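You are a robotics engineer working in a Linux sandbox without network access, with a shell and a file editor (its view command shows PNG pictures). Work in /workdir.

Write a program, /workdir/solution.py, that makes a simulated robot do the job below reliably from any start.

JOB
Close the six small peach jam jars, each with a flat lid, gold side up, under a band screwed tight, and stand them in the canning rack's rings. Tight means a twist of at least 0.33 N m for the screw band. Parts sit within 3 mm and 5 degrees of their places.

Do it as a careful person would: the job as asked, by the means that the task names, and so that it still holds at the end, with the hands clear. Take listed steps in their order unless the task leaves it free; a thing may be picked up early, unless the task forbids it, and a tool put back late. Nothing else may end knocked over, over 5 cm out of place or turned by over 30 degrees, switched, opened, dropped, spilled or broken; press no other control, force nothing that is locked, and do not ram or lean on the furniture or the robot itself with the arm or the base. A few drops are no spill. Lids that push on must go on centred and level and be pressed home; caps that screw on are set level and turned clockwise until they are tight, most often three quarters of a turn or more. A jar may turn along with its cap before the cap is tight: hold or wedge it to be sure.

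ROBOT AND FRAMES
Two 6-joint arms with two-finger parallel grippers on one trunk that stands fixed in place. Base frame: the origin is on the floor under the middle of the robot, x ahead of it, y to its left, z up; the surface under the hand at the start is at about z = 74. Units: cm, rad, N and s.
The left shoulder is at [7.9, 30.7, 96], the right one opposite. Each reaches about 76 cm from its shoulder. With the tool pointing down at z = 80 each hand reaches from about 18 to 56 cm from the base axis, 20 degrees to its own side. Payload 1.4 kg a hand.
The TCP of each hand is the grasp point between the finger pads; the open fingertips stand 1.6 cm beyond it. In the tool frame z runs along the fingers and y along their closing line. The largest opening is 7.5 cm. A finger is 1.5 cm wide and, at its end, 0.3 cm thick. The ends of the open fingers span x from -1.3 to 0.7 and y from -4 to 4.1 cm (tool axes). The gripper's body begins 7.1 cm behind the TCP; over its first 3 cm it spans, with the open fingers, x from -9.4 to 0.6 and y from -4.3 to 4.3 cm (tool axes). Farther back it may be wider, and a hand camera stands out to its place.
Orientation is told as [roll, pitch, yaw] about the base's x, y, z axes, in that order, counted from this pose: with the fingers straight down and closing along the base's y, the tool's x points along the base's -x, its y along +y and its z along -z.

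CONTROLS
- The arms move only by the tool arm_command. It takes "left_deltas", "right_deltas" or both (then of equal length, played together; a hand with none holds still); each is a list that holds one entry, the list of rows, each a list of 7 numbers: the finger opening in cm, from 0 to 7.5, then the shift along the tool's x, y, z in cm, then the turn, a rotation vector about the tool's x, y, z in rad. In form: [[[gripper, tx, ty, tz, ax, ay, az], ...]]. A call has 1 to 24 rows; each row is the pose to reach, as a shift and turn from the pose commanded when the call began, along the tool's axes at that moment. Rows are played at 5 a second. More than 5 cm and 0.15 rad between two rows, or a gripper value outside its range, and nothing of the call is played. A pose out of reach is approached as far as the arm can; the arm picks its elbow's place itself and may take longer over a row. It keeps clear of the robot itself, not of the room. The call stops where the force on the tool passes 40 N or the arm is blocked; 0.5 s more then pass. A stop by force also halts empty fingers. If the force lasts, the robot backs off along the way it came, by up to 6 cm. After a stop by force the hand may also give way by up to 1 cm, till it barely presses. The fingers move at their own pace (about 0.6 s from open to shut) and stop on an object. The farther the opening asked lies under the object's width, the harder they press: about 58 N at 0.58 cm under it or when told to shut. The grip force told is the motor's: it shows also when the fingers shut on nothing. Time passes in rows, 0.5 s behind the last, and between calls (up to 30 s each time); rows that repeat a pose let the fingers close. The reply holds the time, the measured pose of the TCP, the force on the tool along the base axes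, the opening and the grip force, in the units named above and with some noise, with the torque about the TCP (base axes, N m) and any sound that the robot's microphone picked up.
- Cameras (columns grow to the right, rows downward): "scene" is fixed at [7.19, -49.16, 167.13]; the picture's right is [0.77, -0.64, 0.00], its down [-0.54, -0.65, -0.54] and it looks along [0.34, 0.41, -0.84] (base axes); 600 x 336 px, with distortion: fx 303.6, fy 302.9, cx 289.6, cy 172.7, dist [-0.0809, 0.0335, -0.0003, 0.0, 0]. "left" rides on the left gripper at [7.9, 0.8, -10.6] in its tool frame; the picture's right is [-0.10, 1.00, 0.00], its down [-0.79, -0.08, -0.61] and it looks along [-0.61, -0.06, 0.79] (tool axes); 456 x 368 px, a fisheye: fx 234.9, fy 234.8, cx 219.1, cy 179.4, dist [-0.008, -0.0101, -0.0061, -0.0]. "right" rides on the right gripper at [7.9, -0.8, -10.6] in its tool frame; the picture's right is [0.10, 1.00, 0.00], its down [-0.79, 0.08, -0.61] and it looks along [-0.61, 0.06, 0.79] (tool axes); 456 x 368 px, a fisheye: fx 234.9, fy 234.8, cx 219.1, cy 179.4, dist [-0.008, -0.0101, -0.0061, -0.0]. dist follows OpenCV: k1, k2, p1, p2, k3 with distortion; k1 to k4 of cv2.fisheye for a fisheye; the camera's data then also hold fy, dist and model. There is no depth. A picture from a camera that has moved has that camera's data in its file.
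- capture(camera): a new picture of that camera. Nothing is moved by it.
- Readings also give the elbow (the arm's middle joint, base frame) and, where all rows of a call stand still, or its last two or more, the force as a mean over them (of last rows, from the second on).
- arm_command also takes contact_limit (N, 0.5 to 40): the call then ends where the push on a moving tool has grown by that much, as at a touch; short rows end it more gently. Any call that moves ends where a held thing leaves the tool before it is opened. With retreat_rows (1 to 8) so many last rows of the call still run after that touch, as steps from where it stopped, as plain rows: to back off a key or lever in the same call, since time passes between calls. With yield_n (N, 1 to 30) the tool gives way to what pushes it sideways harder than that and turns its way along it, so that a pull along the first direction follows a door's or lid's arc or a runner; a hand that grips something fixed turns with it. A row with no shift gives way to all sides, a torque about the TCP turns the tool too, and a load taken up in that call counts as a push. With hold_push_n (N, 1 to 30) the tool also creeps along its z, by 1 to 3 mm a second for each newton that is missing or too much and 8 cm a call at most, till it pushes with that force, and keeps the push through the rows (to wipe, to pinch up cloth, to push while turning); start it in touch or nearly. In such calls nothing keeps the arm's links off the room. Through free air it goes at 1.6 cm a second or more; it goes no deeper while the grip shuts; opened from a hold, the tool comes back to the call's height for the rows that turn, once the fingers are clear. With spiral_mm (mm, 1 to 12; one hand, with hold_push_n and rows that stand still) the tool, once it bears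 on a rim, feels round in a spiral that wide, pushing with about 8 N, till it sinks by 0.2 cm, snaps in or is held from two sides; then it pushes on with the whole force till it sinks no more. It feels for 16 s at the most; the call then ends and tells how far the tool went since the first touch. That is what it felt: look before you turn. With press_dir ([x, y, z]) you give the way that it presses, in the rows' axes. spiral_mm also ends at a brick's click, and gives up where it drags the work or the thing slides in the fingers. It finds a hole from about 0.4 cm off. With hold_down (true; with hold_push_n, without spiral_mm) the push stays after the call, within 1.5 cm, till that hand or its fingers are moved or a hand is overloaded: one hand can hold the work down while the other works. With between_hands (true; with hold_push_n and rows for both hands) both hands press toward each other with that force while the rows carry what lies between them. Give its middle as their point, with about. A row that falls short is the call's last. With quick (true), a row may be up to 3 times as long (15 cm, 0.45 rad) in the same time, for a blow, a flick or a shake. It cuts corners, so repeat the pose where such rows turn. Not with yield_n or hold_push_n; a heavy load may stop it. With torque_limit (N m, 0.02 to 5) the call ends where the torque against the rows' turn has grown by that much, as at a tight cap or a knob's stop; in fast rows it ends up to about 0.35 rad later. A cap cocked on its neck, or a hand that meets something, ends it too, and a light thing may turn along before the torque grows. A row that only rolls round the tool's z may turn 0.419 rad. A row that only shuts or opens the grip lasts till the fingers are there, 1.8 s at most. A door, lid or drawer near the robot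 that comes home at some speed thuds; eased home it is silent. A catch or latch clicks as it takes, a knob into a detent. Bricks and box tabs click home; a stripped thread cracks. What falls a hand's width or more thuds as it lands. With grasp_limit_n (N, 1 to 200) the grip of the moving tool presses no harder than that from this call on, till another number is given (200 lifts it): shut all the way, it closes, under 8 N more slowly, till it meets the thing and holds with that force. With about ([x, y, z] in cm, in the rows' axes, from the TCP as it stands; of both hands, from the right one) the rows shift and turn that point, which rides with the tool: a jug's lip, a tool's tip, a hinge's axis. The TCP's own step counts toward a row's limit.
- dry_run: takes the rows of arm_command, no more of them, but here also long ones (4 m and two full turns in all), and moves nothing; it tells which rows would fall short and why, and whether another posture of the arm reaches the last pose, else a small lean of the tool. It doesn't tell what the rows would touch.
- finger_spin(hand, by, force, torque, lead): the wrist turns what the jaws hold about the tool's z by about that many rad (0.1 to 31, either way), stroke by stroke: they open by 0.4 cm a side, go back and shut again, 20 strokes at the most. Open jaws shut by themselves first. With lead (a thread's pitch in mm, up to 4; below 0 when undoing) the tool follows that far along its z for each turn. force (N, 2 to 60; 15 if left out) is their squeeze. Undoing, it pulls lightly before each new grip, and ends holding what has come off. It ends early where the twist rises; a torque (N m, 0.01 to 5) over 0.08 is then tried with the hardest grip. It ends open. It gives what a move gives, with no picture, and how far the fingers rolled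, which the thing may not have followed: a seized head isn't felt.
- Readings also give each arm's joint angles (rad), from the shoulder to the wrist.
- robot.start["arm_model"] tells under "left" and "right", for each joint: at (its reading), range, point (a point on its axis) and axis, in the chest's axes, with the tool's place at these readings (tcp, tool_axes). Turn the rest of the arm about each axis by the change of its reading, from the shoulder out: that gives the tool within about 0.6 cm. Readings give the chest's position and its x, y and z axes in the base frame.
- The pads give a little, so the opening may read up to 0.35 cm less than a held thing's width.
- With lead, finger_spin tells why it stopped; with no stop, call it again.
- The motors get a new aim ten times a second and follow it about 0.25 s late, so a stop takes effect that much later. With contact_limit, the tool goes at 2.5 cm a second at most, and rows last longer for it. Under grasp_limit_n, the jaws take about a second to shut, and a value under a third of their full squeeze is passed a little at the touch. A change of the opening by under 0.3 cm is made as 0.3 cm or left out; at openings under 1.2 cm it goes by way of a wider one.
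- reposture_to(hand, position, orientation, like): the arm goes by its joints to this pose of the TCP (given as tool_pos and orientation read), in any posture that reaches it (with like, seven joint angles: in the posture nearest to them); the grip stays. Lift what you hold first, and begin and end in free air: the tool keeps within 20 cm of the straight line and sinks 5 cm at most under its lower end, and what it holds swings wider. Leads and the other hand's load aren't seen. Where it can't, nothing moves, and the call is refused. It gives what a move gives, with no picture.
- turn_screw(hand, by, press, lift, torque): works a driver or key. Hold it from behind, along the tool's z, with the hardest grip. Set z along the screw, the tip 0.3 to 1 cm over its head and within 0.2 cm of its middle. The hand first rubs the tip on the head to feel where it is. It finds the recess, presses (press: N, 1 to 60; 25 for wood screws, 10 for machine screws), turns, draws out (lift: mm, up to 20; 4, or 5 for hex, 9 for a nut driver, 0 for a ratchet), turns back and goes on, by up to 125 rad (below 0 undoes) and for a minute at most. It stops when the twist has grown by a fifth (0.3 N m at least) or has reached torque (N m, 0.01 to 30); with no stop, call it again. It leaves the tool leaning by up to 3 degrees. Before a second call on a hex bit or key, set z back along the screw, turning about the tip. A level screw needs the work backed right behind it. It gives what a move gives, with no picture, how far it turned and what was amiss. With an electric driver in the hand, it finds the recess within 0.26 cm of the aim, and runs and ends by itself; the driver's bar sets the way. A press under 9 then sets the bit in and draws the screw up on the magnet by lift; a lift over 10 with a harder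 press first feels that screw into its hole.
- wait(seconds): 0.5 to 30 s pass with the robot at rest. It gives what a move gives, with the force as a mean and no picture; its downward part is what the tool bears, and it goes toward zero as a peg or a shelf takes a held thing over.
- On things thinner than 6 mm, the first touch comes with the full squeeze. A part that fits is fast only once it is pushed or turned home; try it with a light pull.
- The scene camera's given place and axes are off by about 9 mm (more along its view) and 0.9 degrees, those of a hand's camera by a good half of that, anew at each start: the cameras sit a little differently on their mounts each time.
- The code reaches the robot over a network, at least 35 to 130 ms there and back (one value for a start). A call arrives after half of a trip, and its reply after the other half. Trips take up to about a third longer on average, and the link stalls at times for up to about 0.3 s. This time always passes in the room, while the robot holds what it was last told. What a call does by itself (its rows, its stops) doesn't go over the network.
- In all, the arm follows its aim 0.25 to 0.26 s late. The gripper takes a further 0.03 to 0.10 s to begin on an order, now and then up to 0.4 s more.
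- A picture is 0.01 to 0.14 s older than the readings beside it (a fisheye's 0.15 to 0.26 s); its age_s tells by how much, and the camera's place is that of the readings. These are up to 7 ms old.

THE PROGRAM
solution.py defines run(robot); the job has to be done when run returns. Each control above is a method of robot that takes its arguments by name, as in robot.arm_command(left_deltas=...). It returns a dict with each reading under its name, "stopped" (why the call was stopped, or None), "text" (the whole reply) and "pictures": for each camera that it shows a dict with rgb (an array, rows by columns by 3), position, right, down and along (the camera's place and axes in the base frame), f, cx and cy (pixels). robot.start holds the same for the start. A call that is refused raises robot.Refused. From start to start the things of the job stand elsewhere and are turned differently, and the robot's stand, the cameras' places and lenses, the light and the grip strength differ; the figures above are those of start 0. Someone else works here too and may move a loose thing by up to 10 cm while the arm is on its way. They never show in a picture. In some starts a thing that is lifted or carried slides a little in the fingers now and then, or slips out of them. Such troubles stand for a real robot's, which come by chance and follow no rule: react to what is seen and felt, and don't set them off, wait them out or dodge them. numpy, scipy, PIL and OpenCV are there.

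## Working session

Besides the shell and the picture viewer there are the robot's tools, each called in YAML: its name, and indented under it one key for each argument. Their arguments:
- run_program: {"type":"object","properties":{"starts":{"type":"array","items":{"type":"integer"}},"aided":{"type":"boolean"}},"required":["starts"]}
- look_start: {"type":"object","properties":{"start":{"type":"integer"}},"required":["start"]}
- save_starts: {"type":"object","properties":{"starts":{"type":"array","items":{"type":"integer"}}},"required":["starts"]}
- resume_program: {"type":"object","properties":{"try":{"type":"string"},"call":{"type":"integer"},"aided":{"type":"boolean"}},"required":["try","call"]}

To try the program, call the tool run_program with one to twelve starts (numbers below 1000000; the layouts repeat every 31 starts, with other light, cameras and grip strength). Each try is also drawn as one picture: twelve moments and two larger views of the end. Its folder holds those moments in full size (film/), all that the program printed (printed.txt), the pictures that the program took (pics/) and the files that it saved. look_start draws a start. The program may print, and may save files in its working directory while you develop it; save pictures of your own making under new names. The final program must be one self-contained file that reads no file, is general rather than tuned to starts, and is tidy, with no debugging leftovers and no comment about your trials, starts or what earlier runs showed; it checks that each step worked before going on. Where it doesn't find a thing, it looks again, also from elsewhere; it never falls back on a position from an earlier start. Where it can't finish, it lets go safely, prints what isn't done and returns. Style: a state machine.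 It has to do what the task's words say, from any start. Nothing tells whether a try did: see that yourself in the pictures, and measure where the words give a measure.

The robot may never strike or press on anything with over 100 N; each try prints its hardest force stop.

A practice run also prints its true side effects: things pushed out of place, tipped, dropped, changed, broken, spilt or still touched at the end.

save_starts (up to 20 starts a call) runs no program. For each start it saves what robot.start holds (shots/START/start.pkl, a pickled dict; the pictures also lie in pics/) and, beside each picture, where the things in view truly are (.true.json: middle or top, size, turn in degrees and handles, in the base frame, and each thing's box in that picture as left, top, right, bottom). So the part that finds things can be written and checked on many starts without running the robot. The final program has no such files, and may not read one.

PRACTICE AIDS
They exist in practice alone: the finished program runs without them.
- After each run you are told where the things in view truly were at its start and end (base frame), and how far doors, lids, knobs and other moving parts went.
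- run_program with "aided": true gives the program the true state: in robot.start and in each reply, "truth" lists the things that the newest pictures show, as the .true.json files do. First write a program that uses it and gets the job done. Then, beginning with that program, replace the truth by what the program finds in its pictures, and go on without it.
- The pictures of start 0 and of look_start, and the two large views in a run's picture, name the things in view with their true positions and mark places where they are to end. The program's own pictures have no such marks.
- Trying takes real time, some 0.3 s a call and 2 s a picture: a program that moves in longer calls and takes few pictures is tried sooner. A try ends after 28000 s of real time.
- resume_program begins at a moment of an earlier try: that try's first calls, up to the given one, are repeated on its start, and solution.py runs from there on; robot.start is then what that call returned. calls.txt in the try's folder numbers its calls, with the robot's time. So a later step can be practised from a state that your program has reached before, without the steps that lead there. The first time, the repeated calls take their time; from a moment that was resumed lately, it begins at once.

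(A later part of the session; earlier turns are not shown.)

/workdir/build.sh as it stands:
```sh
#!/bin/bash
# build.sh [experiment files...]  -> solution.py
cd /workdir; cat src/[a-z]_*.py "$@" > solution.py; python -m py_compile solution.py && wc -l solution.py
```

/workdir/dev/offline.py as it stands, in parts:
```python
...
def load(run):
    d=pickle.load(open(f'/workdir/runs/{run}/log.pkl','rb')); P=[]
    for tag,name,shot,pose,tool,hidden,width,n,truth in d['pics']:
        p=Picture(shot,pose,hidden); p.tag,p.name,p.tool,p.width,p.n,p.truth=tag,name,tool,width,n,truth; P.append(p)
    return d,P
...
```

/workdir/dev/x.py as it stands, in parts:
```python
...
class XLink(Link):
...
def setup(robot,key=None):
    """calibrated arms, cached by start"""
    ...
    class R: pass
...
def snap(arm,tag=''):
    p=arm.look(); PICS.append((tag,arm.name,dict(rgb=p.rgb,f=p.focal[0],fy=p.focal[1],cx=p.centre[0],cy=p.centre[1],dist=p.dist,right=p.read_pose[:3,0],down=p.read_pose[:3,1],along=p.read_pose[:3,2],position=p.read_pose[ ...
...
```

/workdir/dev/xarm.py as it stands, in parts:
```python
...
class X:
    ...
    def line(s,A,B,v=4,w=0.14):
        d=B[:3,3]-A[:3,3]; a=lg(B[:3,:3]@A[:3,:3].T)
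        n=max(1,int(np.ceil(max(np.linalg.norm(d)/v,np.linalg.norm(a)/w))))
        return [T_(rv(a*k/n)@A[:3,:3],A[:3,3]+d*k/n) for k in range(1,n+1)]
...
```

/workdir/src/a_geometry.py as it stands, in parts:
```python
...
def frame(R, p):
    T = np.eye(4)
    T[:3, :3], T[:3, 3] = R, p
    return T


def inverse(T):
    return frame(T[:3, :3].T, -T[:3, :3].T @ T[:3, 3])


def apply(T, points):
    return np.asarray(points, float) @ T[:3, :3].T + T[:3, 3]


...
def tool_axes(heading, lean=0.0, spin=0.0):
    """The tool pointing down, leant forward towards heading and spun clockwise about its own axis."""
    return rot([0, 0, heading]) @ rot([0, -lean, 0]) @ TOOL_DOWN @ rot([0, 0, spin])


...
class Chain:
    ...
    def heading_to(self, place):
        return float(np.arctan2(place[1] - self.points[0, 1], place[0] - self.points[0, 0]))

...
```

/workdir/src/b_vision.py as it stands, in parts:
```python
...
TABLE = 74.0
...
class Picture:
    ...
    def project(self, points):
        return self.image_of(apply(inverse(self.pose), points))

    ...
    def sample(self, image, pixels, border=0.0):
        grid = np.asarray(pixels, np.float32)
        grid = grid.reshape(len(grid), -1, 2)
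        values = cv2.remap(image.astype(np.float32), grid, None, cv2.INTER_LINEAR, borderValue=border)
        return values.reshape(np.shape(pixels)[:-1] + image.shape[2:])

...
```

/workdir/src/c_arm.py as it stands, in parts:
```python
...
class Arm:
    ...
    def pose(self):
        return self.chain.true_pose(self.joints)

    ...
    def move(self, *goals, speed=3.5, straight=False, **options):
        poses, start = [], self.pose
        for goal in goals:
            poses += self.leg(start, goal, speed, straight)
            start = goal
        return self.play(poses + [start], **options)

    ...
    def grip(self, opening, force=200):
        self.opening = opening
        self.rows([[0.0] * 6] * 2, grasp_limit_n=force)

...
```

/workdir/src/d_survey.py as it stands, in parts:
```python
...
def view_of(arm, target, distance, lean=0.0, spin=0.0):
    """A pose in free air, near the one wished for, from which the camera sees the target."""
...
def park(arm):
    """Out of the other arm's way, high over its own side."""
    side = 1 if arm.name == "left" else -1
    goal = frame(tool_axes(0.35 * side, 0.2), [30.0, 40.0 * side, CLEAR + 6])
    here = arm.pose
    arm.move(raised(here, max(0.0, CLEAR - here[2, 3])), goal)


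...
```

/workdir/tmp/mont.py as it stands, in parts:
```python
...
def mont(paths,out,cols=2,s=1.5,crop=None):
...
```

run_program:
  starts: [9]
  aided: true

```text
start 9: the program ran to its end; ended at 122 s after 87 calls; force stops 4, the hardest at 45 N; side effects: none; picture: runs/012_start9/film.png
truly, at the start (base frame, cm): canning rack middle [50.4, 9.1, 75.6], turned -91.0 degrees; small peach jam jar middle [46.2, 53.7, 78.9], turned 160.0 degrees; flat jam lid middle [47.3, -13.7, 76.0], turned 178.0 degrees; small peach jam jar middle [43.6, 42.7, 78.9], turned -171.0 degrees; flat jam lid middle [47.0, -23.7, 76.0], turned 178.0 degrees; small peach jam jar middle [48.2, 32.6, 78.9], turned 177.0 degrees; flat jam lid middle [46.6, -33.6, 76.0], turned 178.0 degrees; small peach jam jar middle [70.9, 57.5, 78.9], turned 153.0 degrees; flat jam lid middle [57.3, -14.0, 76.0], turned 178.0 degrees; small peach jam jar middle [57.1, 44.9, 78.9], turned -96.0 degrees; flat jam lid middle [56.9, -24.0, 76.0], turned 178.0 degrees; small peach jam jar middle [33.3, 13.0, 78.9], turned -115.0 degrees; flat jam lid middle [56.6, -34.0, 76.0], turned 178.0 degrees; screw band middle [28.0, -14.3, 74.8], turned -142.0 degrees; screw band middle [33.3, 27.9, 74.8], turned 178.0 degrees; screw band middle [33.0, 0.6, 74.8], turned -133.0 degrees
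truly, at the end (base frame, cm): canning rack middle [50.4, 9.1, 75.6], turned -91.0 degrees; small peach jam jar middle [46.2, 53.7, 78.9], turned 160.0 degrees; flat jam lid middle [47.3, -13.7, 76.0], turned 178.0 degrees; small peach jam jar middle [43.6, 42.7, 78.9], turned -171.0 degrees; flat jam lid middle [31.8, -7.9, 74.2], turned -125.0 degrees; small peach jam jar middle [48.2, 32.6, 78.9], turned 177.0 degrees; flat jam lid middle [46.6, -33.6, 76.0], turned 178.0 degrees; small peach jam jar middle [70.9, 57.5, 78.9], turned 153.0 degrees; flat jam lid middle [57.3, -14.0, 76.0], turned 178.0 degrees; small peach jam jar middle [57.1, 44.9, 78.9], turned -96.0 degrees; flat jam lid middle [56.9, -24.0, 76.0], turned 178.0 degrees; small peach jam jar middle [25.8, -4.6, 78.9], turned -144.0 degrees; flat jam lid middle [56.6, -34.0, 76.0], turned 178.0 degrees; screw band middle [28.1, -14.4, 74.8], turned -142.0 degrees; screw band middle [33.3, 27.9, 74.8], turned 178.0 degrees; screw band middle [33.0, 0.6, 74.8], turned -133.0 degrees
 -0.2 -5.3] M [ 0.   -0.04  0.01] gap 6.59 gf 41.6 - | - | jam [29.54, 14.34] z75.2 yaw -115 t6 
[23.99 -4.06 74.74] F [-0.1 -0.2 -3.4] M [ 0.05 -0.03  0.01] gap 6.59 gf 41.5 - | - | jam [24.09, -4.13] z74.4 yaw -144 t0 
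down [24.32 -4.84 74.21] F [-0.1  0.6 -1.4] M [0.12 0.   0.02] gap 6.59 gf 41.1
- | - | jam [24.4, -4.63] z74.0 yaw -144 t0 
  see lid n=26 [ 45.56 -23.3   75.9 ] sup 0.64 seen 1.00 tilt 0.000
  see held n=36 [ 45.31 -23.29  80.51] sup 0.59 seen 0.95 tilt 0.043
  expected [ 45.27 -23.38  80.35] F [-1.6 -0.4 -0.7] M [ 0.01  0.   -0.04] gap 6.53 gf 12.4
  see jar n=38 [24.2  -4.27 73.99] sup 0.88 seen 1.00 tilt 0.000
([24.4, -4.63, 78.9], [74.0, 83.8], 'yaw', -144.0, 'tilt', 0, {})
- | lid [24.3, -4.63] z83.6 yaw -136 t0  | jam [24.4, -4.63] z74.0 yaw -144 t0 
  see band n=50 [ 26.45 -14.02  74.06] sup 0.80 seen 1.00 tilt 0.000
  see band n=56 [ 26.17 -13.89  73.83] sup 0.75 seen 1.00 tilt 0.000
  [59] stopped: stopped in row 2 (right hand): the force on the tool passed its limit at 42 N (the readings are from after the stop); the commanded pose is now the measured one
  [62] stopped: stopped in row 3 (right hand): the force on the tool passed its limit at 44 N (the readings are from after the stop); the commanded pose is now the measured one
  [64] stopped: stopped in row 4 (right hand): the force on the tool passed its limit at 45 N (the readings are from after the stop); the commanded pose is now the measured one
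settled False [ 0.91 -0.3   2.37] F [  0.9 -10.2  26.1] M [ 2.25  0.28 -0.04] gap 7.43 gf 0.0
  [66] stopped: stopped in row 1 (right hand): the force on the tool passed its limit at 40 N (the readings are from after the stop); the commanded pose is now the measured one
  see held n=68 [ 25.92 -14.29  78.58] sup 0.14 seen 1.00 tilt 0.026
inhand [ 1.04 -0.48  4.04] F [0.7 0.  0.1] M [ 0.06 -0.02  0.02] gap 0.0 gf 40.4
  see lid on jar n=71 [23.91 -4.16 83.61] sup 0.30 seen 1.00 tilt 0.000
settled True
[23.94 -4.01 84.22] F [ 0.2  0.3 -0.2] M [-0.02  0.03  0.03]
[23.94 -4.1  83.69] F [-0.6  0.   0.4] M [-0.02  0.03 -0.04]
[23.95 -4.12 83.29] F [-0.2  0.7  0.7] M [-0.03  0.03  0.02]
- | - | jam [24.3, -4.53] z74.0 yaw -144 t0 
pushed [22.57 -5.64 81.64]
turned [22.94 -6.11 81.03] F [ 0.8  0.  -0.5] M [ 0.01 -0.01  0.02] - | - | jam [24.3, -4.53] z74.0 yaw -144 t0 
lifted [22.68 -6.34 83.46] F [ 1.1 -0.4 -0.7] M [0.02 0.   0.02] gap 0.0 gf 40.1 - | - | jam [24.3, -4.53] z74.0 yaw -144 t0 
N 87 [ 1.04 -0.48  4.04] [23.91 -4.16 83.61]
```

```bash
cd /workdir; head -12 runs/012_start9/printed.txt; python - <<'E'
exec(open('dev/offline.py').read())
d,P=load('012_start9')
print([(i,p.tag[0],p.n) for i,p in enumerate(P)])
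mont([P[i].rgb[...,::-1].copy() for i in (0,1,2,3,5,6)],'tmp/a.png',3,1)
E
```

```text
key 9
  see jar n=4 [31.59 13.28 74.  ] sup 0.80 seen 1.00 tilt 0.000
([31.56, 13.17, 78.9], [74.0, 83.8], 'yaw', -115.0, 'tilt', 0, {})
True F [-1.6  0.4  1. ] M [0.02 0.03 0.  ] gap 7.51 gf 0.2
F [-1.4 -0.1  0.6] M [-0.04 -0.09  0.02] gap 6.59 gf 42.0
lifted [29.21 14.86 75.88] F [ 0.2 -0.2 -5.3] M [ 0.   -0.04  0.01] gap 6.59 gf 41.6 - | - | jam [29.54, 14.34] z75.2 yaw -115 t6 
[23.99 -4.06 74.74] F [-0.1 -0.2 -3.4] M [ 0.05 -0.03  0.01] gap 6.59 gf 41.5 - | - | jam [24.09, -4.13] z74.4 yaw -144 t0 
down [24.32 -4.84 74.21] F [-0.1  0.6 -1.4] M [0.12 0.   0.02] gap 6.59 gf 41.1
- | - | jam [24.4, -4.63] z74.0 yaw -144 t0 
  see lid n=26 [ 45.56 -23.3   75.9 ] sup 0.64 seen 1.00 tilt 0.000
  see held n=36 [ 45.31 -23.29  80.51] sup 0.59 seen 0.95 tilt 0.043
  expected [ 45.27 -23.38  80.35] F [-1.6 -0.4 -0.7] M [ 0.01  0.   -0.04] gap 6.53 gf 12.4
[(0, 'jar', 4), (1, 'h10', 6), (2, 'h5', 9), (3, 'h0', 11), (4, 's', 14), (5, 's', 18), (6, 's', 22), (7, 'lid', 26), (8, 'held', 36), (9, 'jar', 38), (10, 's', 47), (11, 'band', 50), (12, 'band', 56), (13, 'held', 68), (14, 'lid on jar', 71), (15, 's', 80), (16, 's', 84), (17, 's', 87)]
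```

View /workdir/tmp/a.png

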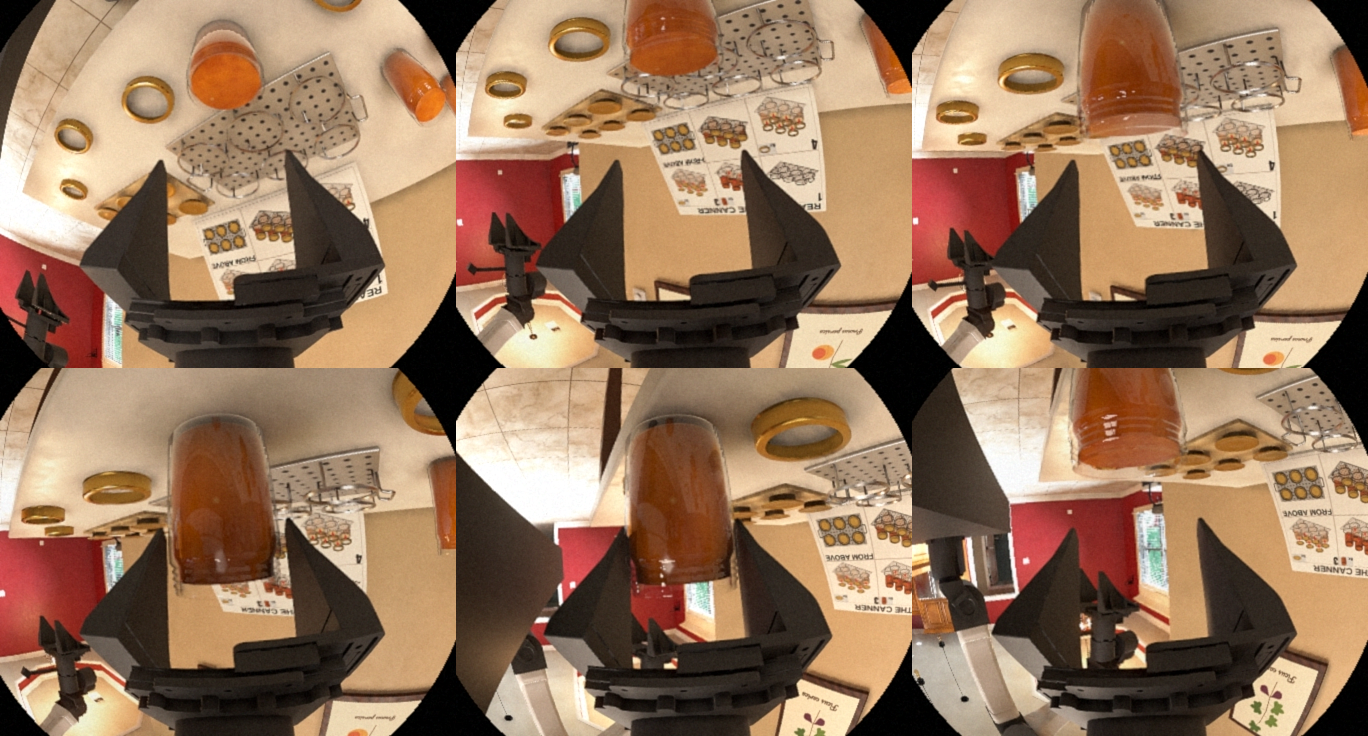

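```bash
cd /workdir
cat > dev/e_hand.py <<'E'
def experiment(robot):
    link,(L,R),rack,M,start=setup(robot); park(L); park(R)
    c=np.array([36.,-16,92]); V=view_of(L,c+[0,0,6],30,1.3); L.move(V); cam=(L.pose@L.mount)[:3,3]; print(V[:3,3],cam)
    d=np.arctan2(*(c-cam)[1::-1]); hd=R.chain.heading_to(c); out=[]
    for rel in (np.pi/2,0,np.pi):
        spin=hd-(d+rel); print(spin)
        if abs(spin)>2: continue
        R.move(frame(tool_axes(hd,0,spin),c)); p=snap(L,('hand',R.pose,R.joints))
    R.grip(0); snap(L,('hand',R.pose,R.joints))
E
./build.sh dev/x.py dev/e_hand.py
```

```text
774 solution.py
```

run_program:
  starts: [9]
  aided: true

```text
start 9: the program ran to its end; ended at 26 s after 12 calls; force stops 0; side effects: none; picture: runs/013_start9/film.png
truly, at the start (base frame, cm): canning rack middle [50.4, 9.1, 75.6], turned -91.0 degrees; small peach jam jar middle [46.2, 53.7, 78.9], turned 160.0 degrees; flat jam lid middle [47.3, -13.7, 76.0], turned 178.0 degrees; small peach jam jar middle [43.6, 42.7, 78.9], turned -171.0 degrees; flat jam lid middle [47.0, -23.7, 76.0], turned 178.0 degrees; small peach jam jar middle [48.2, 32.6, 78.9], turned 177.0 degrees; flat jam lid middle [46.6, -33.6, 76.0], turned 178.0 degrees; small peach jam jar middle [70.9, 57.5, 78.9], turned 153.0 degrees; flat jam lid middle [57.3, -14.0, 76.0], turned 178.0 degrees; small peach jam jar middle [57.1, 44.9, 78.9], turned -96.0 degrees; flat jam lid middle [56.9, -24.0, 76.0], turned 178.0 degrees; small peach jam jar middle [33.3, 13.0, 78.9], turned -115.0 degrees; flat jam lid middle [56.6, -34.0, 76.0], turned 178.0 degrees; screw band middle [28.0, -14.3, 74.8], turned -142.0 degrees; screw band middle [33.3, 27.9, 74.8], turned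 178.0 degrees; screw band middle [33.0, 0.6, 74.8], turned -133.0 degrees
truly, at the end (base frame, cm): canning rack middle [50.4, 9.1, 75.6], turned -91.0 degrees; small peach jam jar middle [46.2, 53.7, 78.9], turned 160.0 degrees; flat jam lid middle [47.3, -13.7, 76.0], turned 178.0 degrees; small peach jam jar middle [43.6, 42.7, 78.9], turned -171.0 degrees; flat jam lid middle [47.0, -23.7, 76.0], turned 178.0 degrees; small peach jam jar middle [48.2, 32.6, 78.9], turned 177.0 degrees; flat jam lid middle [46.6, -33.6, 76.0], turned 178.0 degrees; small peach jam jar middle [70.9, 57.5, 78.9], turned 153.0 degrees; flat jam lid middle [57.3, -14.0, 76.0], turned 178.0 degrees; small peach jam jar middle [57.1, 44.9, 78.9], turned -96.0 degrees; flat jam lid middle [56.9, -24.0, 76.0], turned 178.0 degrees; small peach jam jar middle [33.3, 13.0, 78.9], turned -115.0 degrees; flat jam lid middle [56.6, -34.0, 76.0], turned 178.0 degrees; screw band middle [28.0, -14.3, 74.8], turned -142.0 degrees; screw band middle [33.3, 27.9, 74.8], turned 178.0 degrees; screw band middle [33.0, 0.6, 74.8], turned -133.0 degrees
key 9
[ 25.92  -1.39 103.16] [19.71  9.25 98.44]
-0.13647744831864395
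1.4343188784762526
-1.7072737751135407
```

```bash
cd /workdir; cat > tmp/t23.py <<'E'
exec(open('dev/offline.py').read())
d,P=load('013_start9'); ims=[]; s=14
for p,plane in zip(P,('x','y','y','y')):
    T=p.tag[1]; us=np.arange(-16,14,1/s); zs=np.arange(-34,4,1/s); U,Z=np.meshgrid(us,zs)
    pts=np.stack([U,0*U,Z],-1) if plane=='x' else np.stack([0*U-(4.4*np.clip(-Z/7,0,1)),U,Z],-1)
    im=p.sample(p.rgb,p.project(apply(T,pts))); im=(255*(im/255)**0.55).astype(np.uint8)[...,::-1].copy()
    for u in range(-16,14,2): cv2.line(im,(int((u+16)*s),0),(int((u+16)*s),999),(0,255,0) if u==0 else (255,160,0),1); cv2.putText(im,str(u),(int((u+16)*s),10),0,.35,(0,0,255),1)
    for z in range(-34,4,2): cv2.line(im,(0,int((z+34)*s)),(999,int((z+34)*s)),(0,255,0) if z==0 else (255,160,0),1); cv2.putText(im,str(z),(0,int((z+34)*s)),0,.35,(0,0,255),1)
    ims.append(im); print(apply(inverse(T),p.pose[:3,3]))
mont(ims,'tmp/a.png',4,1)
E
python tmp/t23.py
```

```text
[ 0.01 30.07 -6.37]
[30.11  0.12 -6.59]
[-30.25   0.34  -6.45]
[-30.18   0.23  -6.43]
```

View /workdir/tmp/a.png

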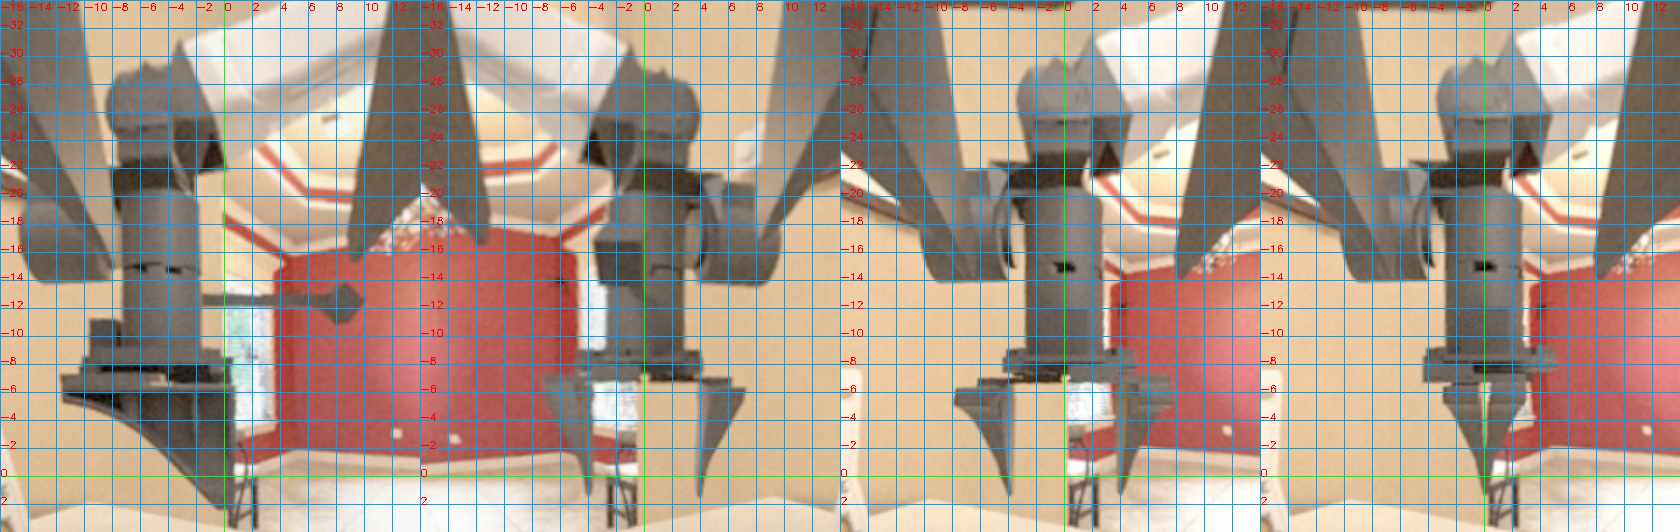

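```bash
cd /workdir
cat > dev/e_over.py <<'E'
def experiment(robot):
    link,(L,R),rack,M,start=setup(robot); park(L); park(R)
    for a,targets in ((L,((28,50),(26,18),(46,22),(64,22),(66,52),(48,56))),(R,((26,-38),(26,-8),(46,-10),(62,-15),(62,-38),(46,-40)))):
        for t in targets:
            V=view_of(a,np.array([*t,TABLE]),36,0.0); a.move(V); snap(a,('over',t))
        park(a)
E
./build.sh dev/x.py dev/e_over.py
```

```text
771 solution.py
```

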